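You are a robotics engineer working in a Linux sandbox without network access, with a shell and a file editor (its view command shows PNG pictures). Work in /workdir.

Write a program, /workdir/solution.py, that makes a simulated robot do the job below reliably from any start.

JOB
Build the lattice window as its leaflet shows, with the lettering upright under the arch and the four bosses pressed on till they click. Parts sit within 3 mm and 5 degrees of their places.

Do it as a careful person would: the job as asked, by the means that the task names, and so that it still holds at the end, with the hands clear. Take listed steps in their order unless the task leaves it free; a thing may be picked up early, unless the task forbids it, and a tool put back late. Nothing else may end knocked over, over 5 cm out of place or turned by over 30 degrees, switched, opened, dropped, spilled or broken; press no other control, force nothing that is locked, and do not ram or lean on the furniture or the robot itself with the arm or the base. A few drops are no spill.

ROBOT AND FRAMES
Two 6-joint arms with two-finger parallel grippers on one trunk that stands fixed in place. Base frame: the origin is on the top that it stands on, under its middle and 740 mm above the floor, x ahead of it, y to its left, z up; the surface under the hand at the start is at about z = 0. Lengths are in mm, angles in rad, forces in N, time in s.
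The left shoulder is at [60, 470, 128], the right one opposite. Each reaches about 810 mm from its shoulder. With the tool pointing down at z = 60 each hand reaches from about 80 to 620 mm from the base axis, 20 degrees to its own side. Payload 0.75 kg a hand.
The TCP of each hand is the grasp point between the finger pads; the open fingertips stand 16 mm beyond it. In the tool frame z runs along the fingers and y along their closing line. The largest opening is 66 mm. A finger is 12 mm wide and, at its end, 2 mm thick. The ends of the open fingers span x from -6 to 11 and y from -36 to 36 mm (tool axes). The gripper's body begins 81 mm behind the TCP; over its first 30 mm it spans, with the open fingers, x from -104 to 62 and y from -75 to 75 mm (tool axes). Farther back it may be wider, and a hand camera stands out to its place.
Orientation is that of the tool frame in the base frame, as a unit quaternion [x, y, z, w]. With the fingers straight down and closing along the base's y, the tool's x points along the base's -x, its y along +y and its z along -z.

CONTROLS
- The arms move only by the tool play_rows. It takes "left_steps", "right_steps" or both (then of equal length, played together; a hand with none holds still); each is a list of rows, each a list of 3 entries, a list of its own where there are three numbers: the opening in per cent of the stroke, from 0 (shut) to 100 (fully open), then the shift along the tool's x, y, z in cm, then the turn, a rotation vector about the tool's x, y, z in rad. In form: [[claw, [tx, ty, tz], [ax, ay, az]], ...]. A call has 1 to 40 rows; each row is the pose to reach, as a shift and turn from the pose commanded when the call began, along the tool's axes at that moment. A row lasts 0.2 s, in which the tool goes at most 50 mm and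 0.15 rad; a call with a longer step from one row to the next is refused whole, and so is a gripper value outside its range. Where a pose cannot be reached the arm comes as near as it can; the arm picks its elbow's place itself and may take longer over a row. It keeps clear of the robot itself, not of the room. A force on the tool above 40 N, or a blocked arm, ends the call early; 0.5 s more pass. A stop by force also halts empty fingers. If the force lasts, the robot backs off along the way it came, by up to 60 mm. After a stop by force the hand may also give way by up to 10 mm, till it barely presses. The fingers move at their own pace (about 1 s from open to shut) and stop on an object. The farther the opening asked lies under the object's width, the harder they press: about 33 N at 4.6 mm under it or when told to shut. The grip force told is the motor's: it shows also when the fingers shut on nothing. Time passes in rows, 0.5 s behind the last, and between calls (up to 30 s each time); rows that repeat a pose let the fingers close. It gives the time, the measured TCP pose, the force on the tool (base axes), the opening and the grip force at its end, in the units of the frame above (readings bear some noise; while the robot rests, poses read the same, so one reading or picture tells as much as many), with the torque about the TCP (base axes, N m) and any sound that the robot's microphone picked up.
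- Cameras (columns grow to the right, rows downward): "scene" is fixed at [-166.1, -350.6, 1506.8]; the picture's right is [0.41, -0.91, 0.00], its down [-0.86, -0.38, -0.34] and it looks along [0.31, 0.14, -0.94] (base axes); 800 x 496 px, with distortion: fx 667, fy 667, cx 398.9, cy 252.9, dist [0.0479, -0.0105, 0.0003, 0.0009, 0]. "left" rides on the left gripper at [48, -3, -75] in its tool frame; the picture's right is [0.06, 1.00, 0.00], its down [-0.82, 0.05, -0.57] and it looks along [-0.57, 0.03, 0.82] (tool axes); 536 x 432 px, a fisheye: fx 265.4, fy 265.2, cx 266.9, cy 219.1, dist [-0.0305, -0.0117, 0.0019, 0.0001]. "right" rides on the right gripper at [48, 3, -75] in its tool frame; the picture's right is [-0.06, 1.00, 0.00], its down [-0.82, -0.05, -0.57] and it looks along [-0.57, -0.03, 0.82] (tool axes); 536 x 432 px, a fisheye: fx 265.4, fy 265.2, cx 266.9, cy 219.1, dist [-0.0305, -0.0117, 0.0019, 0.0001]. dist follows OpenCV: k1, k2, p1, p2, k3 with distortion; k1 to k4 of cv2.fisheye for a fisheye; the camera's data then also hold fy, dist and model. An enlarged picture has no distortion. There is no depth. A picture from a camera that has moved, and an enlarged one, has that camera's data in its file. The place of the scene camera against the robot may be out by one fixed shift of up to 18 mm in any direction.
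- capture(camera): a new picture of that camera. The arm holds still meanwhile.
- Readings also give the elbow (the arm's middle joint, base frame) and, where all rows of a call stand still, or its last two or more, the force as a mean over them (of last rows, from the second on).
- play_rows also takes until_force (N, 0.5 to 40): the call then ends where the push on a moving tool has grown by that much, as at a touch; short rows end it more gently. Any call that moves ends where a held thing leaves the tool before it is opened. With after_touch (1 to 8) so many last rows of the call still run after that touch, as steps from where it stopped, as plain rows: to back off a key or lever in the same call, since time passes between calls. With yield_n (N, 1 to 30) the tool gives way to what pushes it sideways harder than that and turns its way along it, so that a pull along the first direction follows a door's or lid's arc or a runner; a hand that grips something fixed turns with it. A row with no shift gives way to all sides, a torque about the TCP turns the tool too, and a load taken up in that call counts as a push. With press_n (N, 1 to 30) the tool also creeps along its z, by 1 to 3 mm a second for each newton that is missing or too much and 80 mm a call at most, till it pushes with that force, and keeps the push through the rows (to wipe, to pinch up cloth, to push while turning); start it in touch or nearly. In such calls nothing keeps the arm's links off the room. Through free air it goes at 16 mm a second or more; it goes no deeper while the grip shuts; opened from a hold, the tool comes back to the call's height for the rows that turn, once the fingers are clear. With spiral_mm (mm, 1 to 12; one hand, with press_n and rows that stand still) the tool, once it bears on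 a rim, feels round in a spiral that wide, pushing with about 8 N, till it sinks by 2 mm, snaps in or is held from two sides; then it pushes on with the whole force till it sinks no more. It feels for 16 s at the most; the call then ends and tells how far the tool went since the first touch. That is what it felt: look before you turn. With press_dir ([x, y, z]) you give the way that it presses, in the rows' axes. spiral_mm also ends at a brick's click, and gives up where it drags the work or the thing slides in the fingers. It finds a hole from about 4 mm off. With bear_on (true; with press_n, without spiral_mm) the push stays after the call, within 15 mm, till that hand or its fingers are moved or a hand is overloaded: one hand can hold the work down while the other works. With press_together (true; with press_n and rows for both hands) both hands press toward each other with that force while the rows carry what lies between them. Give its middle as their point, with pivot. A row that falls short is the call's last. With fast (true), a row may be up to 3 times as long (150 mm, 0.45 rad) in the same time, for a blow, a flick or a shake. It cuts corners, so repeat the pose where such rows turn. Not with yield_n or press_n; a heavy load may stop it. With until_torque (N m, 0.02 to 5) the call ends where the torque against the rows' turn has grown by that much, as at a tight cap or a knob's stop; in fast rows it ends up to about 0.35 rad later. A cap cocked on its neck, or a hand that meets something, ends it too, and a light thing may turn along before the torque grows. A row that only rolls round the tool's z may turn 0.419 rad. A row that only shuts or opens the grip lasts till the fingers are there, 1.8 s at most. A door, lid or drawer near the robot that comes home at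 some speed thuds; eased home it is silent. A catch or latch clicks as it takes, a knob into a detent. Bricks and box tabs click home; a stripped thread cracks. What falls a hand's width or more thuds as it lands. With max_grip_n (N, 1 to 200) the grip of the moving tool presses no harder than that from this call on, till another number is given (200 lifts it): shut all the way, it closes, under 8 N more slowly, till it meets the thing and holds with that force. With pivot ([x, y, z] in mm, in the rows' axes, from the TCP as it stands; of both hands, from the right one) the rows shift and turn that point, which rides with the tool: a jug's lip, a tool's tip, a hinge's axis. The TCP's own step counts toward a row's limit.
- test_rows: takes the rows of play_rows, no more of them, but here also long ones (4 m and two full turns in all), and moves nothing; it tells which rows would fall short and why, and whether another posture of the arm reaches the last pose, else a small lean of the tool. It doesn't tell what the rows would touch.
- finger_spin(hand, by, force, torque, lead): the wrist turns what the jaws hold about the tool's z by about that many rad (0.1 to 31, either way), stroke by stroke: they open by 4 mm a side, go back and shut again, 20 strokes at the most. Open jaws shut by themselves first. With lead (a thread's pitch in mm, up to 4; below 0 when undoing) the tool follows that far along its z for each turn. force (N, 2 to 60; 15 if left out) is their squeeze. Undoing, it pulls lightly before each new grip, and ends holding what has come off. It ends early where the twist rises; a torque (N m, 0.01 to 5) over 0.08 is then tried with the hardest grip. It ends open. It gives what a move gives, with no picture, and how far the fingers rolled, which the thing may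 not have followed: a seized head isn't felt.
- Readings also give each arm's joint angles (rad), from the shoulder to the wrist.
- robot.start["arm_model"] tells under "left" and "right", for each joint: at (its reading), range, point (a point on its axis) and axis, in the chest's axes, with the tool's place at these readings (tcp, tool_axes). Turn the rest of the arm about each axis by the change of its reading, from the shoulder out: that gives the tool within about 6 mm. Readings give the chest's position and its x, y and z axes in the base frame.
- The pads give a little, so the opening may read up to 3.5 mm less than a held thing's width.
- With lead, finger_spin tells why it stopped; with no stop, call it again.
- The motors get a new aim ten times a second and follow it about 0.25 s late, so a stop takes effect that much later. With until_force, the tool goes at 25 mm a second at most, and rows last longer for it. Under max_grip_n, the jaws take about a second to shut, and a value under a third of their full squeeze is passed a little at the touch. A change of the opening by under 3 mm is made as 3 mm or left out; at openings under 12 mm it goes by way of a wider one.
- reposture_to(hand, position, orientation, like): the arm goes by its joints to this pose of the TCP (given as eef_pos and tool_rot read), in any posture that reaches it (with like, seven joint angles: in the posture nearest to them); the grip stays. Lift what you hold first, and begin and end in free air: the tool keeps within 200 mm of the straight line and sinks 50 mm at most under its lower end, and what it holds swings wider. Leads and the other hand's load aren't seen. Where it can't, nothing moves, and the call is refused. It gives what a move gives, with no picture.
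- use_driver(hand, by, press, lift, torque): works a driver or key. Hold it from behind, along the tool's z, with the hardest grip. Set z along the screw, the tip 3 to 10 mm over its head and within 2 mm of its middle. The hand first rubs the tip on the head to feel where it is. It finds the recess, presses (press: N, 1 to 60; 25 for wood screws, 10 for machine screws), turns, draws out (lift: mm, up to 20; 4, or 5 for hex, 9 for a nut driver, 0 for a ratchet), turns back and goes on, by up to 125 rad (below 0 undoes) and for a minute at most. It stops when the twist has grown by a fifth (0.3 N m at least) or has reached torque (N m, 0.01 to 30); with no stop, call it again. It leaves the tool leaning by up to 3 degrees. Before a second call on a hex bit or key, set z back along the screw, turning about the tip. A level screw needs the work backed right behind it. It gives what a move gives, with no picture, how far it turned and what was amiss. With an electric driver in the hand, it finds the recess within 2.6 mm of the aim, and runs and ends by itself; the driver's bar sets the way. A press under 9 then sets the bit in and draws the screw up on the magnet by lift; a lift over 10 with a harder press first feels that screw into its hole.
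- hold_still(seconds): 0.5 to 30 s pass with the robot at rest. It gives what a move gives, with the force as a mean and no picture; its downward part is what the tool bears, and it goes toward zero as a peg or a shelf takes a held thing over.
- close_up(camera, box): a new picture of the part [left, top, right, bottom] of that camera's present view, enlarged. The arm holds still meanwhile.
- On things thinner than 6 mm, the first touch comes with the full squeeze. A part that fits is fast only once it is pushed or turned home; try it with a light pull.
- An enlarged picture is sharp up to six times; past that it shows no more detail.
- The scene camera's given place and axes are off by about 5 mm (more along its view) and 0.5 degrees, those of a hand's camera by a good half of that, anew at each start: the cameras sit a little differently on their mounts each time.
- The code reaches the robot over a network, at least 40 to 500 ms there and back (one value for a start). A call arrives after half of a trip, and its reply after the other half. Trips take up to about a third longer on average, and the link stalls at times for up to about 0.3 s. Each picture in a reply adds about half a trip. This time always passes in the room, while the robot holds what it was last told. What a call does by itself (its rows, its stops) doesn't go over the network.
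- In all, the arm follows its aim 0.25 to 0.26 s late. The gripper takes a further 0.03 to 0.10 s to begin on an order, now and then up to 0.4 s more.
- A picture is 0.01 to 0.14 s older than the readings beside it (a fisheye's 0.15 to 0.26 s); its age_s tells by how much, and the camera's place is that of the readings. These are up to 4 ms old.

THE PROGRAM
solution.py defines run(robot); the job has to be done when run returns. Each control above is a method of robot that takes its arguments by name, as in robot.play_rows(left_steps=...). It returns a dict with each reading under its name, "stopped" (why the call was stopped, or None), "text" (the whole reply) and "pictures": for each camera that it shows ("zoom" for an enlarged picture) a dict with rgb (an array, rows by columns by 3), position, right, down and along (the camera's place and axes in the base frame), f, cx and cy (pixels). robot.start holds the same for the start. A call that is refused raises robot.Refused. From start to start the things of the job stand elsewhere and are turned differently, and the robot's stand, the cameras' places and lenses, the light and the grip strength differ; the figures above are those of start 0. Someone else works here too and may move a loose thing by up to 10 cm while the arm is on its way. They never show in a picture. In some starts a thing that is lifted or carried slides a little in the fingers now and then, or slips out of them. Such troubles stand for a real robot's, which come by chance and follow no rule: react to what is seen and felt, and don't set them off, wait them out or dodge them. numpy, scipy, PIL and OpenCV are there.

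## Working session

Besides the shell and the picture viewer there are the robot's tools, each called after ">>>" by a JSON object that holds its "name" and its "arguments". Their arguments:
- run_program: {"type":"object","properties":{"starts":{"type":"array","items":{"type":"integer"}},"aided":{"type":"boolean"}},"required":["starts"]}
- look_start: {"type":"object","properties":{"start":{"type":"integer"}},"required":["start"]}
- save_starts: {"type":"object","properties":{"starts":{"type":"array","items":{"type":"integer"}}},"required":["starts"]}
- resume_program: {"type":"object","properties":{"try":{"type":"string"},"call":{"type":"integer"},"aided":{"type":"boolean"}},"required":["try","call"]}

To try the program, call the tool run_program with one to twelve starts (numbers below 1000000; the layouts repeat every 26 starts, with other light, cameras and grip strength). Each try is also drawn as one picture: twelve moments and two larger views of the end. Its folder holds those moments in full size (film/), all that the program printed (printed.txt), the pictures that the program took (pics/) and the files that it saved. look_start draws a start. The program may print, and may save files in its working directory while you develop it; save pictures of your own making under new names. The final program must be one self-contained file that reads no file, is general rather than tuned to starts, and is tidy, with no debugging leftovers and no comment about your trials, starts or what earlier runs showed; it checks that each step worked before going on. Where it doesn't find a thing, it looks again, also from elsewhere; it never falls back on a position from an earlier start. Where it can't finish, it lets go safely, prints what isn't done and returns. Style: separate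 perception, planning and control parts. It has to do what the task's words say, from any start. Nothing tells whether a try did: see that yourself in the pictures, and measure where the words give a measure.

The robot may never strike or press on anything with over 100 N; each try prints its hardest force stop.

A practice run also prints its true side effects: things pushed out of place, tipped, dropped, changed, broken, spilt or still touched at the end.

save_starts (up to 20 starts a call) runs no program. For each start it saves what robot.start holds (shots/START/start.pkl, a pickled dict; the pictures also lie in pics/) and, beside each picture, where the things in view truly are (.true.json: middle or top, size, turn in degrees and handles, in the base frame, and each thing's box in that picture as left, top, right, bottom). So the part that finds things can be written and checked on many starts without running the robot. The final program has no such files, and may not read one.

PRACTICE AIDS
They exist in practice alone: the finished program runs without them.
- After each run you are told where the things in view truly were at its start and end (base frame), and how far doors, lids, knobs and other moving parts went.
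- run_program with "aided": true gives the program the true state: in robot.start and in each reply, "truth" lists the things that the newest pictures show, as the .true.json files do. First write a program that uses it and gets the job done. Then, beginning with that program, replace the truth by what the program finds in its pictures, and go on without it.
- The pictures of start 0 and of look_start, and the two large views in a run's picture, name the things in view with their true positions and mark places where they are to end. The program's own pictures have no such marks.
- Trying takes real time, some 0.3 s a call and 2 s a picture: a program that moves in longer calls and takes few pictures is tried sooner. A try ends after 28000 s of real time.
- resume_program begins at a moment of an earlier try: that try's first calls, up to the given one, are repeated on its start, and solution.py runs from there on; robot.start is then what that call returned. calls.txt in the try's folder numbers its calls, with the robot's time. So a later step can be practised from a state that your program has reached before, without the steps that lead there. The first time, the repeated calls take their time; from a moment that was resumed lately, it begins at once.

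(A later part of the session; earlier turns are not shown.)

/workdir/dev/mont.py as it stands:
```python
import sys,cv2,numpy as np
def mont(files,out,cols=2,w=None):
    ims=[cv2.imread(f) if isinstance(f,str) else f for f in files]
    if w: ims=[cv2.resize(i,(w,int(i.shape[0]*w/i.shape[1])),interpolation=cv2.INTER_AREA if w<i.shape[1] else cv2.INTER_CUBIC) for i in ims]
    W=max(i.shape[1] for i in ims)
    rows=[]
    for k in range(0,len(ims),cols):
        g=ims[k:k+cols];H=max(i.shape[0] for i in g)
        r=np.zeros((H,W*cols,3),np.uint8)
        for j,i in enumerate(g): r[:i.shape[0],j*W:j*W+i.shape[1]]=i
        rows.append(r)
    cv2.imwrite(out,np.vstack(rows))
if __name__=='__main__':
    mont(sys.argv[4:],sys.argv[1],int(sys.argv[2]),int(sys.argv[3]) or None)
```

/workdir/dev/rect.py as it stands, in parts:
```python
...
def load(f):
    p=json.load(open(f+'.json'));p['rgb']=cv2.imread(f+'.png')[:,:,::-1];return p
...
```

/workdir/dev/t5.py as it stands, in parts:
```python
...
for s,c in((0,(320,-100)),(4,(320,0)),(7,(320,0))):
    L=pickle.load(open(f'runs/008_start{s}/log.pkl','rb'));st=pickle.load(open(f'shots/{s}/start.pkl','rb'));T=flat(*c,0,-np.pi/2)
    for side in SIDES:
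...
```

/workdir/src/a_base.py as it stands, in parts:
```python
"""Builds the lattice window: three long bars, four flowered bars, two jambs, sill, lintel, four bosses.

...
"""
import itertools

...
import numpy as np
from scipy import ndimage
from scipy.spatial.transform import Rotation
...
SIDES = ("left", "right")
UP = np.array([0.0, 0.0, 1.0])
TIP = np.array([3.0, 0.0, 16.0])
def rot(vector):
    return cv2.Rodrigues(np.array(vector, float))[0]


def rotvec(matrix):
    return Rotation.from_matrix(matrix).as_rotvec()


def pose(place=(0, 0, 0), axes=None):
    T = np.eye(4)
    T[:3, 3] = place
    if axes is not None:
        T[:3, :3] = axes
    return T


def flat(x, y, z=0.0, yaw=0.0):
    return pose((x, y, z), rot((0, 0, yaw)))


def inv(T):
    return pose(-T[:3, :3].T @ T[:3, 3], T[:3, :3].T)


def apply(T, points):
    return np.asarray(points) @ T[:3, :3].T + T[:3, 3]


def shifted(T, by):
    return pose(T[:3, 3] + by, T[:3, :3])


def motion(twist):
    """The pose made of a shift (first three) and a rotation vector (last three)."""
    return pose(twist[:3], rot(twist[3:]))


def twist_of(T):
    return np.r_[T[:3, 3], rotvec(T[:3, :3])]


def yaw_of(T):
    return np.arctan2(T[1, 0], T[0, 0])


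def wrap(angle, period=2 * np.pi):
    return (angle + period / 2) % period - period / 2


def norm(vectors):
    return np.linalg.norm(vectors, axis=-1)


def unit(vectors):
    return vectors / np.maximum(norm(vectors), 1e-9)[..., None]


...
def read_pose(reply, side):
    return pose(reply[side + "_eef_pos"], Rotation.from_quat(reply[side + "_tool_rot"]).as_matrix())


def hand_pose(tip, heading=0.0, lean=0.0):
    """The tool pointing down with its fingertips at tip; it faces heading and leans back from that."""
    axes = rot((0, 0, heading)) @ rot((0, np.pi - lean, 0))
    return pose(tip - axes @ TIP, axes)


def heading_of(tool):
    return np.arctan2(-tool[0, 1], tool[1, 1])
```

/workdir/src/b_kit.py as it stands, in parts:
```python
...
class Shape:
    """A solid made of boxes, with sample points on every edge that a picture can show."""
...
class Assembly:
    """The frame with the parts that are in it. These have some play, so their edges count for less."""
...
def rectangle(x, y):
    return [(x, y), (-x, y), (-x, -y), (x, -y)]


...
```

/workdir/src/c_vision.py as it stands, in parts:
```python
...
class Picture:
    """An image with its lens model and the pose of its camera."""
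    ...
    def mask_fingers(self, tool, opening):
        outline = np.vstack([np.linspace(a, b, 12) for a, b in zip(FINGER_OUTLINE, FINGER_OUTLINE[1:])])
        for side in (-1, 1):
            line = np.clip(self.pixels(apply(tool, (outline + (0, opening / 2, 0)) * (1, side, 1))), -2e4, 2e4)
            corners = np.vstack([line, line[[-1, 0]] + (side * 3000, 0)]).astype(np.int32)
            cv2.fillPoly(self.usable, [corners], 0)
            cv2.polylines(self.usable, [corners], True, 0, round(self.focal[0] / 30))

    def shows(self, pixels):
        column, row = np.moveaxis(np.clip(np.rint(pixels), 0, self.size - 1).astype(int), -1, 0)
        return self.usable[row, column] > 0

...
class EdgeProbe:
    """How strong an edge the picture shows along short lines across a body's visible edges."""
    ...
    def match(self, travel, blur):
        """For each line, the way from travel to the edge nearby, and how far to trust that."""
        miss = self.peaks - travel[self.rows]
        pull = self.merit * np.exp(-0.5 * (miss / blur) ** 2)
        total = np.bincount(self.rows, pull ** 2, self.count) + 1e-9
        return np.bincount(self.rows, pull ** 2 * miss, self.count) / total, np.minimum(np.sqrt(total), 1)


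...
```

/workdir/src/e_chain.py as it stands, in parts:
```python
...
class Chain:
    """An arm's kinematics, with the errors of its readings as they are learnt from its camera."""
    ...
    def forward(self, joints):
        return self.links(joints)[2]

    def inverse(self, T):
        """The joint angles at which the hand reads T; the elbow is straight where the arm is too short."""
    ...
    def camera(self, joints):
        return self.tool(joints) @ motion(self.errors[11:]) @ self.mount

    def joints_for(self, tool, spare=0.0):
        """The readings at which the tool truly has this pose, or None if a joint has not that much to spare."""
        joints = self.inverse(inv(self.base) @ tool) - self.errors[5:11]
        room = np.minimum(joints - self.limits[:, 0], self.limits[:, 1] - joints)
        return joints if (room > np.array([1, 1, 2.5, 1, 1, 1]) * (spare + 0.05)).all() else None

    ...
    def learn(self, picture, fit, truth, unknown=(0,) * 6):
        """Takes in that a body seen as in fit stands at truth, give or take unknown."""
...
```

View /workdir/dev/a.jpg

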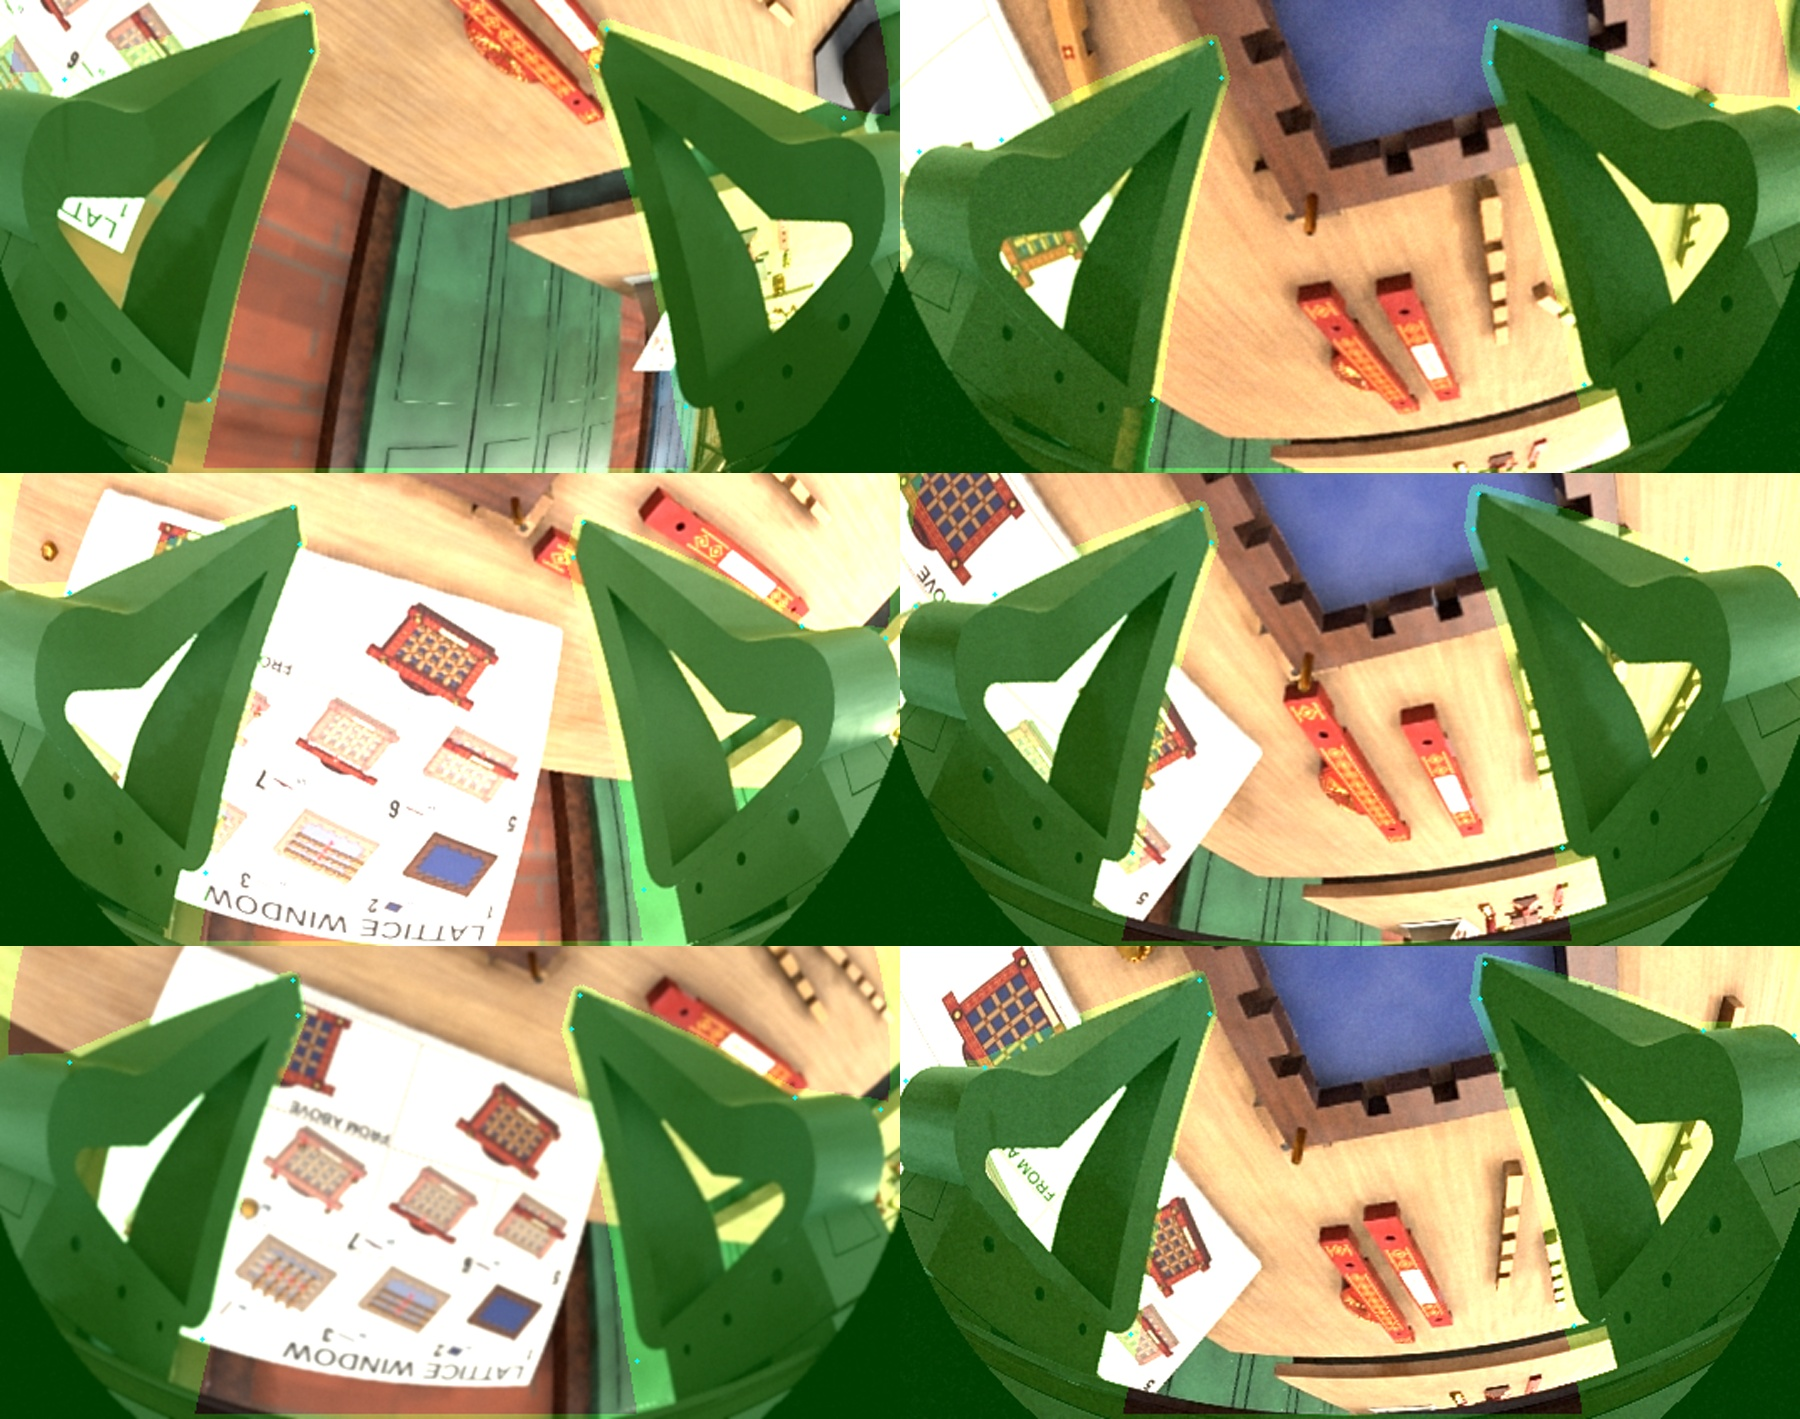

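```bash
cd /workdir && df -h . | tail -1; du -sh runs; head -12 runs/008_start0/calls.txt | cut -c1-150; cat > src/f_plan.py <<'E'
def sweep(chain, start, goal, step):
    """Tool poses that ease from start to goal, swinging round the arm's base without tipping the hand."""
    ends = [chain.inverse(T) for T in (start, goal)]
    swing = (ends[1] - ends[0])[[0, 5]] @ (chain.axes[0, 2], -chain.axes[5] @ chain.hand[:3, 2])
    turn = swing + wrap(heading_of(goal) - heading_of(start) - swing)
    tip = rotvec(start[:3, :3].T @ rot(-turn * UP) @ goal[:3, :3])
    a, b = (np.array([np.hypot(x, y), np.arctan2(y, x), z])
            for x, y, z in (start[:3, 3] - chain.shoulder, goal[:3, 3] - chain.shoulder))
    length = max(norm((b - a) * (1, max(a[0], b[0]), 1)), 300 * np.hypot(turn, norm(tip)))
    count = int(np.ceil(length / step)) + (3 if length > 3 * step else 1)
    speeds = np.minimum(np.minimum(np.arange(count) + 2, count - np.arange(count)), 4)
    tools = []
    for share in np.cumsum(speeds) / speeds.sum():
        radius, bearing, z = a + share * (b - a)
        tools.append(pose(chain.shoulder + (radius * np.cos(bearing), radius * np.sin(bearing), z),
                          rot(share * turn * UP) @ start[:3, :3] @ rot(share * tip)))
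    return tools


def finger_points(opening):
    return np.array([(x, side * (opening / 2 + y), z) for side in (-1, 1) for x in (-4, 10)
                     for y, z in ((0, 16), (2, 16), (6, 0), (11, -20), (15, -40))], float)


BODY_POINTS = np.array([(x, side * y, z) for side in (-1, 1) for z in (-78, -125)
                        for x, y in ((62, 20), (40, 50), (25, 75), (-25, 75), (-60, 40), (-104, 25))]
                       + [(x, y, -240) for x, y in rectangle(35, 35)], float)


def underside_points(shape):
    (x0, y0, _), (x1, y1, _) = shape.low, shape.high
    return np.array([(x, y, 2) for x in np.linspace(x0, x1, 2 + int((x1 - x0) / 12)) for y in (y0, y1)])


class Obstacles:
    """The bounding boxes of bodies, to measure how far points keep off them."""

    def __init__(self, bodies):
        self.inverse = np.array([inv(T) for _, T in bodies])
        self.middle = np.array([(shape.low + shape.high) / 2 for shape, _ in bodies])
        self.half = np.array([(shape.high - shape.low) / 2 for shape, _ in bodies])

    def clearance(self, points):
        local = np.einsum("bij,nj->nbi", self.inverse[:, :3, :3], points) + self.inverse[:, :3, 3]
        beyond = abs(local - self.middle) - self.half
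        return (norm(np.maximum(beyond, 0)) + np.minimum(beyond.max(2), 0)).min()


def plan_route(chain, start, goal, height, points, obstacles):
    """Waypoints for the tool, at this height or above, on which the points that ride with it keep clear."""
    up, over = (shifted(T, max(0.0, height - T[2, 3]) * UP) for T in (start, goal))
    routes = [[up, over]]
    for radius, share in itertools.product((330, 400, 270), (0.5, 0.0, 1.0)):
        between = up[:3, 3] + share * (over[:3, 3] - up[:3, 3])
        spot = chain.shoulder * (1, 1, 0) + radius * unit((between - chain.shoulder) * (1, 1, 0)) + between * UP
        routes.append([up, pose(spot, up[:3, :3]), pose(spot, over[:3, :3]), over])
    enough = min(25, *(obstacles.clearance(apply(T, points)) - 2 for T in (up, over)))
    best, widest = None, -np.inf
    for route in routes:
        tools = [T for a, b in zip(route, route[1:]) for T in sweep(chain, a, b, 30)]
        if any(chain.joints_for(T) is None for T in tools):
            continue
        room = min(obstacles.clearance(apply(T, points)) for T in tools)
        if room > widest:
            best, widest = route + [goal], room
        if room >= enough:
            break
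    return best


@dataclass
class Grip:
    """A way to hold a part: the tool's pose in the part's axes, and the width between the pads."""
    tool: np.ndarray
    width: float
    cost: float


@dataclass
class Move:
    """One arm takes a part to a goal: to a seat in the frame or, with no seat, to a spot on the table."""
    cost: float
    side: str = None
    part: Part = None
    grip: Grip = None
    goal: np.ndarray = None
    seat: int = None


def grips_of(kind):
    """Each hold is a place along the part, the middle and the width across it there, and its cost."""
    holds = {"long bar": [(0, 0, 12, 0), (38, 0, 12, 0.8)],
             "flowered bar": [(19, 0, 12, 0), (55, 0, 12, 3)],
             "jamb": [(0, 0, 26, 0), (25, 0, 26, 1), (50, 0, 26, 4)],
             "sill": [(0, 0, 26, 0), (25, 0, 26, 1), (50, 0, 26, 4)],
             "lintel": [(0, 12, 50, 0), (63, 0, 26, 5)],
             "boss": [(0, 0, 22, 0)]}[kind]
    headings = np.arange(16) * np.pi / 8 if kind == "boss" else (0, np.pi)
    above = 2.5 if kind == "boss" else 3.5
    return [Grip(hand_pose((x, y, above + 4 * lean), heading, lean), width, cost + 15 * lean ** 2)
            for along, y, width, cost in holds for x in sorted({-along, along})
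            for heading in headings for lean in (0, 0.15, 0.28, 0.4)]


def turns_of(kind):
    """The turns about its upright axis after which a part looks the same."""
    count = {"boss": 16, "sill": 1, "lintel": 1}.get(kind, 2)
    return [flat(0, 0, 0, 2 * np.pi * k / count) for k in range(count)]


class Planner:
    """Chooses which arm takes which part where, and by which grip."""

    HANDOVER_COST = 5.0

    def __init__(self, bench, chains):
        self.bench, self.chains = bench, chains

    def strain(self, side, tool):
        """How awkward it is for an arm to work at this pose."""
        chain = self.chains[side]
        low, high = chain.joints_for(tool, 0.1), chain.joints_for(shifted(tool, 60 * UP), 0.05)
        if low is None or high is None:
            return np.inf
        bend = low[2] - chain.limits[2, 0]
        radius = norm((tool[:3, 3] - chain.shoulder)[:2])
        return 12 * max(0, 0.9 - bend) ** 2 + (max(0, 240 - radius) / 50) ** 2 + 0.03 * low[5] ** 2

    def costs(self, side, grips, T, obstacles):
        """For each grip, how awkward and how cramped it is with the part at T."""
        costs = np.array([self.strain(side, T @ grip.tool) for grip in grips])
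        for k in np.flatnonzero(np.isfinite(costs)):
            tool = T @ grips[k].tool
            fingers = obstacles.clearance(apply(tool, finger_points(grips[k].width + 8)))
            body = obstacles.clearance(apply(tool, BODY_POINTS))
            costs[k] += max(0, 3 - fingers) ** 2 + (max(0, 25 - body) / 10) ** 2
        return costs

    def carry(self, side, part, start, goals):
        """The cheapest move of one arm with the part from start to one of the goals."""
        grips, obstacles = grips_of(part.kind), Obstacles(self.bench.bodies(but=part))
        taking = self.costs(side, grips, start, obstacles) + [grip.cost for grip in grips]
        usable = [k for k in np.argsort(taking)[:24] if np.isfinite(taking[k])]
        moves = [Move(np.inf)]
        for goal in goals:
            putting = self.costs(side, [grips[k] for k in usable], goal, obstacles)
            moves += [Move(taking[k] + cost, side, part, grips[k], goal) for k, cost in zip(usable, putting)]
        return min(moves, key=cost_of)

    def to_seat(self, part, start, seat, sides=SIDES):
        goals = [self.bench.frame @ SEATS[part.kind][seat] @ turn for turn in turns_of(part.kind)]
        return replace(min((self.carry(side, part, start, goals) for side in sides), key=cost_of), seat=seat)

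    def free_spots(self, part):
        """Poses on the table between the arms where the part has room, the roomiest first."""
        obstacles, points = Obstacles(self.bench.bodies(but=part)), underside_points(part.shape)
        middle = np.mean([chain.shoulder for chain in self.chains.values()], axis=0)
        yaws = [0] if part.kind == "boss" else np.pi / 2 + np.array([0, -0.3, 0.3, -0.7, 0.7, np.pi / 2])
        spots = []
        for x, y, yaw in itertools.product(range(20, 361, 10), range(-120, 121, 20), yaws):
            for half in range(2 if len(turns_of(part.kind)) == 1 else 1):
                T = flat(middle[0] + x, middle[1] + y, 0, yaw + half * np.pi)
                room = obstacles.clearance(apply(T, points))
                if room > 7:
                    spots.append(((max(0, 25 - room) / 10) ** 2, abs(y) / 40 + max(0, 70 - x) / 20, T))
        spots.sort(key=lambda spot: spot[0] + spot[1])
        return [(cost, T) for cost, _, T in spots]

    def handover(self, part, seat):
        """The move that lays the part where the other arm can take it on to its seat."""
        best = Move(np.inf)
        for k, (cost, spot) in enumerate(self.free_spots(part)[:120]):
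            if k >= 12 and best.cost < self.HANDOVER_COST + k / 5:
                break
            for giver, taker in (SIDES, SIDES[::-1]):
                first = self.carry(giver, part, part.pose, [spot @ turn for turn in turns_of(part.kind)])
                if first.cost < best.cost:
                    total = self.HANDOVER_COST + cost + first.cost + self.to_seat(part, spot, seat, [taker]).cost
                    best = min(best, replace(first, cost=total), key=cost_of)
        return best

    def next_move(self, parts, seats):
        """Shares the parts out among the seats, and gives the easiest of those moves."""
        moves = [[self.to_seat(part, part.pose, seat) for seat in seats] for part in parts]
        table = np.minimum([[move.cost for move in row] for row in moves], 2 * self.HANDOVER_COST)
        pairs = sorted(zip(*linear_sum_assignment(table)), key=table.__getitem__)
        for i, j in pairs:
            move = moves[i][j]
            if move.cost > self.HANDOVER_COST:
                move = min(move, self.handover(parts[i], seats[j]), key=cost_of)
            if np.isfinite(move.cost):
                return move
        return None


def cost_of(move):
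    return move.cost


E
cat > src/d_scene.py <<'E'
class Part:
    def __init__(self, kind, T):
        self.kind, self.shape, self.pose = kind, SHAPES[kind], T


class Bench:
    """What is known of the things on the table."""

    def __init__(self, shoulders):
        self.frame = None
        self.assembly = Assembly(FRAME)
        self.loose = []
        self.tall = [(Shape([(-30, 30, -30, 30, 0, 1000)], DARK), np.eye(4))]
        self.tall += [(Shape([(-55, 55, -55, 55, 0, 160)], DARK), flat(x, y)) for x, y, _ in shoulders]
        self.feet = [(Shape([(-48, 48, -48, 48, 0, 40)], DARK), np.eye(4))]

    def bodies(self, but=None):
        brackets = Shape([(-130, 130, -111, 111, 0, 4)], PINE), self.frame
        return self.tall + self.feet + [brackets] + [(p.shape, p.pose) for p in self.loose if p is not but]


E
cat > src/g_arm.py <<'E'
# ======================================================================================
# Control
# ======================================================================================

OPEN = 66.0


class Mishap(Exception):
    """A step did not go as planned."""


class Arm:
    """Moves a tool to true poses, making up for the sag and the friction of the joints."""

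    # By how much the command has to lead each joint while its angle falls, and while it rises.
    LEAD = np.array([[-4, -28, -9, -4, -4, -5], [4, 5, 8, 4, 4, 5]]) / 1000

    def __init__(self, robot, side):
        self.robot, self.side, self.chain = robot, side, Chain(robot.start, side)
        self.lead, self.opening = self.LEAD.copy(), OPEN
        self.read(robot.start)
        self.restart()

    def read(self, reply):
        self.joints = self.chain.inverse(read_pose(reply, self.side))
        self.width = reply[self.side + "_gripper_width"]

    def restart(self):
        """Takes the measured pose for the commanded one, as the robot does after a stop."""
        self.aim, self.sense, self.command = self.joints, np.zeros(6), self.chain.forward(self.joints)

    @property
    def tool(self):
        return self.chain.tool(self.joints)

    @property
    def target(self):
        return self.chain.tool(self.aim)

    def look(self, box=None):
        if box is None:
            picture = Picture(self.robot.capture(camera=self.side)["pictures"][self.side])
        else:
            picture = Picture(self.robot.close_up(camera=self.side, box=box)["pictures"]["zoom"])
        picture.joints, picture.pose = self.joints, self.chain.camera(self.joints)
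        picture.mask_fingers(self.tool, self.width)
        return picture

    def rows(self, commands):
        twists = [twist_of(inv(self.command) @ T) for T in commands]
        claw = float(np.clip(100 * self.opening / OPEN, 0, 100))
        return {self.side + "_steps": [[claw, (t[:3] / 10).tolist(), t[3:].tolist()] for t in twists]}

    def send(self, commands, **options):
        reply = self.robot.play_rows(**self.rows(commands), **options)
        self.read(reply)
        self.command = commands[-1]
        if reply["stopped"]:
            self.restart()
            raise Mishap(f"the {self.side} arm was stopped: {reply['stopped']}")
        return reply

    def follow(self, tools, free=True):
        """Plays one row for each pose. In free air, what the joints miss at the end improves their lead."""
        path = [self.chain.joints_for(tool) for tool in tools]
        if any(joints is None for joints in path):
            raise Mishap(f"the {self.side} arm does not reach")
        commands, travel = [self.command], np.zeros(6)
        for joints in path:
            self.sense = np.clip(self.sense + (joints - self.aim) / 0.002, -1, 1)
            travel += abs(joints - self.aim)
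            self.aim = joints
            lead = self.lead.mean(0) + self.sense * (self.lead[1] - self.lead[0]) / 2
            last = commands[-1]
            step = twist_of(inv(last) @ self.chain.forward(joints + lead))
            count = 1 + int(max(norm(step[:3]) / 48, norm(step[3:]) / 0.145))
            commands += [last @ motion(step * (k + 1) / count) for k in range(count)]
        for first in range(1, len(commands), 40):
            self.send(commands[first:first + 40])
        if free:
            for k in np.flatnonzero((abs(self.sense) > 0.8) & (travel > 0.008)):
                self.improve_lead(k, 0.8 * (self.aim - self.joints)[k])

    def improve_lead(self, joint, miss):
        way = int(self.sense[joint] > 0)
        self.lead[way, joint] += miss
        usual = self.LEAD[1, joint] - self.LEAD[0, joint]
        band = np.clip(self.lead[1, joint] - self.lead[0, joint], 0.3 * usual, 1.6 * usual)
        self.lead[1 - way, joint] = self.lead[way, joint] + (-band if way else band)

    def move(self, *goals, step=35.0, free=True):
        stations = [self.target, *goals]
        self.follow([T for a, b in zip(stations, stations[1:]) for T in sweep(self.chain, a, b, step)], free)

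    def rise(self, by, step=10.0):
        self.move(shifted(self.target, by * UP), step=step)

    def approach(self, goal, points, tolerance):
        """Comes down on goal, each time the same way, till the points that ride with the tool stand over their places."""
        above = self.chain.joints_for(shifted(goal, 12 * UP))
        if above is None:
            raise Mishap(f"the {self.side} arm does not reach")
        aside = np.array([0.008, 0, 0, 0.012, 0, 0.016])
        run_up = [self.chain.tool(above + share * aside) for share in (1, 1, 0.4)]
        for attempt in range(8):
            self.follow(sweep(self.chain, self.target, run_up[0], 20) + run_up[1:]
                        + [shifted(goal, z * UP) for z in (8, 4, 1.5, 0, 0)])
            miss = apply(self.tool, points) - apply(goal, points)
            note('   appr', miss[:, :2].mean(0), norm(miss[:, :2]).max(), miss[:, 2].min(), miss[:, 2].max(), (self.joints - self.aim) * 1e3)  #D
            if norm(miss[:, :2]).max() < tolerance * (1 + attempt / 5) and abs(miss[:, 2].mean()) < 2:
                break

    def set_opening(self, opening):
        self.opening = opening
        self.send([self.command] * 2)


E
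cat > src/h_job.py <<'E'
# ======================================================================================
# The job
# ======================================================================================

NEAR_VIEW = [110, 0, 426, 316]


class Builder:
    def __init__(self, robot):
        self.robot = robot
        self.arms = {side: Arm(robot, side) for side in SIDES}
        self.bench = Bench([arm.chain.shoulder for arm in self.arms.values()])
        self.planner = Planner(self.bench, {side: arm.chain for side, arm in self.arms.items()})
        self.empty = {kind: list(range(len(seats))) for kind, seats in SEATS.items()}
        self.working = None

    def park(self, arm):
        self.travel(arm, hand_pose(arm.chain.shoulder + (260, 0, 80)))

    def use(self, side):
        """Gives this arm, once the other one is out of its way."""
        if self.working not in (None, side):
            self.park(self.arms[self.working])
        self.working = side
        return self.arms[side]

    def travel(self, arm, goal, part=None, held=None):
        points, height = np.vstack([BODY_POINTS, finger_points(OPEN)]), 95
        if part is not None:
            points = np.vstack([points, apply(held, underside_points(part.shape))])
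            height = 85
        route = plan_route(arm.chain, arm.target, goal, height, points, Obstacles(self.bench.tall))
        if route is None:
            raise Mishap(f"the {arm.side} arm finds no way")
        arm.move(*route, step=38 if part is None else 28)

    def sight_frame(self, arm, picture, others=(), slack=0.5):
        """Finds the frame in a hand's picture, and learns from where it shows."""
        doubt = arm.chain.doubt(picture.joints, self.bench.frame) + np.diag([slack] * 3 + [slack / 200] * 3) ** 2
        reaches = (40, 20, 10, 5, 4) if np.trace(doubt) > 10 else (10, 5, 4)
        fit = fit_pose([picture], self.bench.assembly, self.bench.frame, np.linalg.cholesky(doubt), others, reaches)
        note('  frame', fit.score, fit.count, tw(inv(self.bench.frame) @ fit.pose))  #D
        if fit.score < 0.45 or fit.count < 30:
            return None
        arm.chain.learn(picture, fit, self.bench.frame)
        return fit

    def calibrate(self, arm):
        towards = (self.bench.frame[:3, 3] - arm.chain.shoulder) * (1, 1, 0)
        bearing = np.arctan2(towards[1], towards[0])
        for turn, lean, height in ((0, 0, 170), (0.8, 0.1, 130), (1.7, 0, 100), (2.6, 0, 130), (1.2, 0.4, 90), (0, 0.45, 80),
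                                   (0, -0.15, 100), (-0.9, 0, 150), (-1.7, 0.3, 90), (-2.6, 0, 100)):
            for back in range(0, 200, 20):
                view = hand_pose(self.bench.frame[:3, 3] - back * unit(towards) + height * UP, bearing + turn, lean)
                if (arm.chain.joints_for(view, 0.15) is not None
                        and Obstacles(self.bench.tall).clearance(apply(view, BODY_POINTS)) > 35):
                    self.travel(arm, view)
                    self.sight_frame(arm, arm.look(), slack=2)
                    break

    def relocate(self, arm, part, slack):
        picture = arm.look()
        others = self.bench.assembly.bodies(self.bench.frame)
        fit = fit_pose([picture], part.shape, part.pose, [slack, slack, min(slack, 2), 0.004, 0.004, slack / 200], others,
                       (30, 15, 5, 4) if slack > 2 else (10, 5, 4))
        note('  part', fit.score, fit.count, tw(inv(part.pose) @ fit.pose))  #D
        if fit.score < 0.4:
            raise Mishap(f"the {part.kind} is not where it was")
        if part.kind != "boss":
            arm.chain.learn(picture, fit, flat(*fit.pose[:2, 3], 0, yaw_of(fit.pose)), (100, 100, 0.3, 0.02, 0.002, 1))
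        part.pose = flat(*fit.pose[:2, 3], 0, yaw_of(fit.pose))

    def sight_held(self, arm, part, held, picture, others, slack=1.0):
        """The part's pose in the tool's axes. It may have slid along the pads or turned between them."""
        tool = arm.tool
        to_tip = inv(held) @ pose(TIP - 5 * UP)
        spread = np.array([twist_of(to_tip @ motion(step) @ inv(to_tip)) for step in
                           np.diag([1.5 * slack, 0.6, slack, 0.01, 0.03 * slack, 0.008])]).T
        fit = fit_pose([picture], part.shape, tool @ held, spread, others, (20, 10, 5, 4))
        note('  held', fit.score, fit.count, tw(inv(tool @ held) @ fit.pose))  #D
        if fit.score < 0.35:
            raise Mishap(f"the {part.kind} does not show between the fingers")
        return inv(tool) @ fit.pose

    def pick(self, arm, part, grip):
        arm.opening = OPEN
        self.travel(arm, shifted(part.pose @ grip.tool, 70 * UP))
        self.relocate(arm, part, 6)
        arm.opening = min(OPEN, grip.width + 14)
        for _ in range(3):
            hover = shifted(part.pose @ grip.tool, 20 * UP)
            arm.approach(hover, finger_points(grip.width), 1.5)
            self.relocate(arm, part, 1.5)
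            if norm((part.pose @ grip.tool - arm.tool)[:2, 3]) < 2:
                break
        arm.move(shifted(arm.target, (part.pose @ grip.tool - arm.tool)[2, 3] * UP), step=6, free=False)
        note('  at grip', tw(inv(part.pose @ grip.tool) @ arm.tool))  #D
        arm.set_opening(0)
        note('  width', arm.width, tw(inv(part.pose @ grip.tool) @ arm.tool))  #D
        if not -5 < arm.width - grip.width < 3:
            raise Mishap(f"the fingers missed the {part.kind}")
        arm.rise(22, 6)
        return self.sight_held(arm, part, inv(grip.tool), arm.look(NEAR_VIEW), [])

    def release(self, arm):
        arm.set_opening(arm.width + 10)
        arm.rise(25, 6)

    def lay_down(self, arm, part, held, goal):
        self.travel(arm, shifted(goal, 30 * UP) @ inv(held), part, held)
        held = self.sight_held(arm, part, held, arm.look(NEAR_VIEW), [])
        arm.approach(shifted(goal, 8 * UP) @ inv(held), apply(held, underside_points(part.shape)), 3)
        arm.move(shifted(goal, -0.5 * UP) @ inv(held), step=3, free=False)
        part.pose = goal
        self.release(arm)

    def insert(self, arm, part, held, goal):
        seat, entry = inv(self.bench.frame) @ goal, ENTRY[part.kind]
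        self.travel(arm, shifted(goal, (entry + 30) * UP) @ inv(held), part, held)
        work = self.bench.assembly.bodies(self.bench.frame)
        picture = arm.look()
        self.sight_frame(arm, picture, [(part.shape, arm.tool @ held)], 1)
        held = self.sight_held(arm, part, held, picture, work)
        for attempt in range(5):
            points = apply(held, underside_points(part.shape))
            arm.approach(shifted(goal, (entry + 3) * UP) @ inv(held), points, 1.5)
            fit = self.sight_frame(arm, arm.look(), [(part.shape, arm.tool @ held)])
            goal = (fit.pose if fit else self.bench.frame) @ seat
            held = self.sight_held(arm, part, held, arm.look(NEAR_VIEW), work)
            arm.approach(shifted(goal, (entry + 3) * UP) @ inv(held), points, 0.45)
            note('  hover', tw(inv(goal) @ arm.tool @ held))  #D
            arm.move(shifted(arm.target, -8 * UP), step=3, free=False)
            note('  peck', tw(inv(goal) @ arm.tool @ held))  #D
            if (inv(goal) @ arm.tool @ held)[2, 3] < entry - 2.5:
                arm.move(shifted(arm.target, -(entry - 2) * UP), step=4, free=False)
                note('  down', tw(inv(goal) @ arm.tool @ held))  #D
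                if (inv(goal) @ arm.tool @ held)[2, 3] < (5 if part.kind == "boss" else 2):
                    break
            arm.look()  #D
            arm.move(shifted(goal, (entry + 10) * UP) @ inv(held), step=5)
        else:
            raise Mishap(f"the {part.kind} does not go in")
        if part.kind == "boss":
            for _ in range(5):  #D
                arm.move(shifted(arm.target, -8 * UP), step=4, free=False)  #D
                note('  press', tw(inv(goal) @ arm.tool @ held), LAST[0][arm.side + '_contact_force'])  #D
                if 'click' in LAST[0]['text']: break  #D
            arm.look(NEAR_VIEW)  #D
        arm.move(shifted(arm.target, (arm.tool - arm.target)[2, 3] * UP), free=False)
        self.release(arm)
        arm.opening = OPEN
        arm.rise(35, 15)
        picture = arm.look()
        fit = self.sight_frame(arm, picture, [(part.shape, goal)])
        frame = fit.pose if fit else self.bench.frame
        seen = fit_pose([picture], part.shape, frame @ seat, [1, 1, 3, 0.005, 0.02, 0.01], self.bench.assembly.bodies(frame), (15, 8, 4, 4))
        note(' SEATED', seen.score, seen.count, tw(inv(frame @ seat) @ seen.pose))  #D
        miss = inv(frame @ seat) @ seen.pose
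        self.bench.assembly.members.append((part.shape, seat @ flat(*miss[:2, 3], 0, yaw_of(miss))))

    def prepare(self):
        for arm in self.arms.values():
            self.park(arm)
        aid(self)  #D
        for side in SIDES[::-1]:
            self.calibrate(self.use(side))

    def build(self):
        for kind, seats in self.empty.items():
            while seats:
                checkpoint(self)  #D
                move = self.planner.next_move([p for p in self.bench.loose if p.kind == kind], seats)
                note('MOVE', kind, move.side, move.cost, 'seat', move.seat, 'from', move.part.pose[:2, 3], 'to', move.goal[:2, 3], 'grip', apply(move.grip.tool, TIP)[0], np.arccos(-move.grip.tool[2, 2]))  #D
                arm = self.use(move.side)
                held = self.pick(arm, move.part, move.grip)
                if move.seat is None:
                    self.lay_down(arm, move.part, held, move.goal)
                else:
                    self.insert(arm, move.part, held, move.goal)
                    self.bench.loose.remove(move.part)
                    seats.remove(move.seat)


def run(robot):
    builder = Builder(robot)
    builder.prepare()
    builder.build()
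E
sed -i 's/^import itertools$/import itertools\nfrom dataclasses import dataclass, replace/; s/^from scipy import ndimage/&\nfrom scipy.optimize import linear_sum_assignment/' src/a_base.py
cat > dev/harness.py <<'E'


# ---- development harness ----
import pickle, os, time, io, glob, traceback
np.set_printoptions(precision=1, suppress=True, linewidth=200)
CALLS, LAST, LOG, FITS = [0], [None], [], []
OUT = open('notes.txt', 'w') if 'runs' in os.getcwd() else io.StringIO()
def tw(T): return twist_of(T) * [1, 1, 1, 1e3, 1e3, 1e3]
def note(*a):
    print(CALLS[0], *[f'{x:.2f}' if isinstance(x, (float, np.floating)) else ' '.join(str(x).split()) if isinstance(x, np.ndarray) else x for x in a], file=OUT, flush=True)
class Spy:
    def __init__(s, r): s.r = r; s.start = r.start; s.Refused = r.Refused
    def __getattr__(s, n):
        def call(**k):
            CALLS[0] += 1
            rep = getattr(s.r, n)(**k)
            if n not in ('capture', 'close_up'):
                LAST[0] = rep
                odd = [l for l in rep['text'].split('\n') if l and not l.startswith(('time', 'left_', 'right_', 'chest', 'left joints allow', 'right joints allow'))]
                if odd and n != 'test_rows': note('   TEXT', ' | '.join(odd)[:600])
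            return rep
        return call
_send = Arm.send
def send(s, c, **k):
    try: return _send(s, c, **k)
    finally: LOG.append(dict(call=CALLS[0], side=s.side, cmd=s.chain.inverse(s.command), q=s.joints, aim=s.aim, sense=s.sense.copy(), n=len(c), width=s.width, tool=s.tool, force=LAST[0][s.side + '_contact_force'], t=LAST[0]['time']))
Arm.send = send
_init = Picture.__init__
def init(s, d):
    _init(s, d); s.call = CALLS[0]; s.meta = {k: v for k, v in d.items() if k != 'rgb'}; s.masked = None
Picture.__init__ = init
_mask = Picture.mask_fingers
def mask(s, tool, w): _mask(s, tool, w); s.masked = (inv(s.pose) @ tool, w)
Picture.mask_fingers = mask
def names(bodies):
    N = {id(v): k for k, v in SHAPES.items()}; N[id(FRAME)] = 'frame'
    return [(N[id(sh)], T) for sh, T in bodies if id(sh) in N]
_fit = fit_pose
def fit_pose(pictures, shape, guess, spread, others=(), reaches=(10, 5, 4)):
    f = _fit(pictures, shape, guess, spread, others, reaches)
    FITS.append(dict(pics=[(p.call, p.meta, p.pose, p.masked) for p in pictures], shape=names(shape.bodies(np.eye(4))), guess=guess, spread=spread, others=names(others), reaches=reaches, pose=f.pose, score=f.score))
    return f
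KINDS = {'long lattice bar': 'long bar', 'flowered lattice bar': 'flowered bar', 'window jamb': 'jamb', 'window sill': 'sill', 'arched lintel': 'lintel', 'corner boss': 'boss'}
def true_pose(t):
    T = flat(*t['centre'][:2], 0, np.radians(t['yaw']))
    return T @ pose((0, -12, 0)) if 'lintel' in t['name'] else T
def aid(b):
    for t in b.robot.start['truth']:
        if t['name'] == 'window frame': b.bench.frame = true_pose(t)
        elif t['name'] in KINDS: b.bench.loose.append(Part(KINDS[t['name']], true_pose(t)))
def _shared():
    d = {'c' + k: v for k, v in globals().items() if isinstance(v, type) and v.__module__ == Spy.__module__}
    d.update({'s' + k: v for k, v in SHAPES.items()}); d['frame'] = FRAME
    return d
def checkpoint(b):
    ids = {id(v): k for k, v in _shared().items()}; ids[id(b.robot)] = 'robot'
    class P(pickle.Pickler):
        def persistent_id(s, o): return ids.get(id(o))
    os.makedirs('/workdir/dev/ck', exist_ok=True)
    with open('/workdir/dev/ck/%s.pkl' % key_of(LAST[0]), 'wb') as f: P(f).dump((b, CALLS[0]))
    note('CHECKPOINT t', LAST[0]['time'], 'cpu', time.process_time())
def key_of(rep): return '_'.join('%.0f' % v for s in SIDES for v in rep[s + '_eef_pos'])
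_checkpoint = checkpoint
def checkpoint(b):
    b.robot.hold_still(seconds=0.5); _checkpoint(b)
_run = run
def run(robot):
    spy = Spy(robot); LAST[0] = robot.start
    try:
        if robot.start['time'] > 0:
            d = _shared(); d['robot'] = spy
            class U(pickle.Unpickler):
                def persistent_load(s, k): return d[k]
            b, CALLS[0] = U(open('/workdir/dev/ck/%s.pkl' % key_of(robot.start), 'rb')).load()
            resumed(b)
        else:
            _run(spy)
    except Exception:
        note(traceback.format_exc()); print(traceback.format_exc()[-700:])
    finally:
        pickle.dump((LOG, FITS), open('log.pkl', 'wb'))
def resumed(b): b.build()
E
cat > build.py <<'E'
"""python3 build.py [final | extra dev files]: joins src/*.py into solution.py."""
import sys,glob
text=''.join(open(f).read() for f in sorted(glob.glob('/workdir/src/*.py')))
if sys.argv[1:]==['final']: text=''.join(l for l in text.splitlines(True) if not l.rstrip().endswith('#D'))
else: text+=''.join(open(f).read() for f in ['/workdir/dev/harness.py']+sys.argv[1:])
compile(text,'solution.py','exec');open('/workdir/solution.py','w').write(text);print(len(text.splitlines()),'lines')
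E
cat > dev/load.py <<'E'
import sys,glob,pickle,time,json,os
sys.path.insert(0,'/workdir/dev')
from mont import mont
for f in sorted(glob.glob('/workdir/src/*.py'))+['/workdir/dev/harness.py']: exec(compile(open(f).read(),f,'exec'))
np.set_printoptions(precision=2,suppress=True,linewidth=220)
def draw(pic,items,scale=2,others=()):
    im=cv2.resize(np.clip(pic.rgb*(0.6+0.4*pic.usable[...,None]),0,255).astype(np.uint8)[:,:,::-1],None,fx=scale,fy=scale,interpolation=cv2.INTER_CUBIC)
    for i,(sh,T) in enumerate(items):
        p=EdgeProbe(pic,sh,T,list(others)+[b for j,b in enumerate(items) if j!=i],4)
        if not p.count:continue
        m,t=p.match(np.zeros(p.count),1.)
        for o,tt,w in zip(p.origin,t,p.weight):
            c=(0,255,0) if tt>.45 else (255,0,255)
            if w<.2:c=(255,255,0)
            x,y=np.rint((o+.5)*scale-.5).astype(int);im[y:y+2,x:x+2]=c
    return im
def truth_of(s):
    th={}
    for f in glob.glob(f'/workdir/shots/{s}/pics/*.true.json'):
        for t in json.load(open(f))['things']: th[(t['name'],tuple(t['centre']))]=t
    return list(th.values())
class Fake:
    Refused=KeyError
    def __init__(s,n): s.start=pickle.load(open(f'/workdir/shots/{n}/start.pkl','rb'));s.start['truth']=truth_of(n)
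def shp(n): return FRAME if n=='frame' else SHAPES[n]
def pic_of(d,rec):
    call,meta,T,m=rec
    f=[f for f in glob.glob(f'{d}/pics/{call:03d}_*.png')][0]
    p=Picture(dict(meta,rgb=cv2.imread(f)[:,:,::-1]));p.pose=T
    if m:p.mask_fingers(T@m[0],m[1])
    return p
def rundir(n): return sorted(glob.glob(f'/workdir/runs/{n}*'))[0]
E
cat > dev/show.py <<'E'
"""show.py RUN cols width call call ... : pictures with the fitted overlays"""
from load import *
d=rundir(sys.argv[1]);_,F=pickle.load(open(d+'/log.pkl','rb'));ims=[]
for c in map(int,sys.argv[4:]):
    fs=[(f,r) for f in F for r in f['pics'] if r[0]==c]
    if not fs: im=cv2.imread(glob.glob(f'{d}/pics/{c:03d}_*.png')[0])
    else:
        p=pic_of(d,fs[-1][1])
        im=draw(p,[(shp(n),p.pose@inv(r[2])@f['pose']@M) for f,r in fs[-2:] for n,M in f['shape']],2)
    cv2.putText(im,str(c),(5,40),0,1.4,(0,255,255),2);ims.append(im)
mont(ims,'/workdir/dev/a.jpg',int(sys.argv[2]),int(sys.argv[3]))
E
cat > dev/t6.py <<'E'
from load import *
for s in map(int,sys.argv[1:]):
    b=Builder(Fake(s));aid(b);t=time.time();out=[]
    if b.bench.frame is None:b.bench.frame=flat(320,-100,0,-np.pi/2)
    for kind,seats in b.empty.items():
        while seats:
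            m=b.planner.next_move([p for p in b.bench.loose if p.kind==kind],seats)
            if m is None: out.append(kind+' NONE');break
            out.append(f"{kind[:2]}{m.side[0].upper()}{'>' if m.seat is None else ''}{m.cost:.0f}"+(f"(o{abs(apply(m.grip.tool,TIP)[0]):.0f},l{np.arccos(-m.grip.tool[2,2]):.2f})" if m.grip.cost>1.5 else ''))
            if m.seat is None:m.part.pose=m.goal
            else:b.bench.loose.remove(m.part);seats.remove(m.seat)
            if len(out)>30:break
    print(s,len(out),f'{time.time()-t:.0f}s',' '.join(out),flush=True)
E
python3 build.py; python3 dev/t6.py 0 1 2 & python3 dev/t6.py 5 11 12; wait
```

```text
/dev/vda        252G  2.0G   80G   3% /
487M	runs
1 1.4 s play_rows
2 3.2 s play_rows
3 7.0 s play_rows
4 7.2 s capture
5 8.4 s play_rows
6 8.6 s capture
7 8.8 s close_up
8 10.9 s play_rows
9 11.0 s capture
10 13.1 s play_rows
11 13.3 s capture
12 13.5 s close_up
1269 lines
0 16 10s loR1 loL1 loL2 flR0 flR0 flR0 flR0 jaR0 jaR0 siL1 liL>5 liR0 boR0 boR0 boR0 boR1
5 16 10s loL0 loL0 loL2 flL1 flR1 flL2 flR3 jaR0 jaR>6 jaL0 siL0 liL0 boR0 boL0 boR1 boL4(o0,l0.40)
1 16 10s loL0 loL0 loL0 flL0 flR0 flR0 flR0 jaR0 jaR>5 jaL0 siL0 liL1 boR0 boR0 boL2 boR2
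11 17 16s loL0 loL0 loL0 flL0 flR1 flR3 flR>5 flL0 jaR0 jaR>6 jaL0 siL0 liL0 boR0 boL0 boL1 boR2
12 16 10s loR0 loL1 loL2 flR0 flR0 flR0 flR1 jaR0 jaR0 siL1 liL>5 liR0 boR0 boR0 boR0 boR1
2 18 18s loL0 loL0 loL1 flR0 flR0 flR1 flR>5 flL0 jaR0 jaR>6 jaL0 siL0 liL0 boR0 boR0 boL1 boR>5 boL0
```

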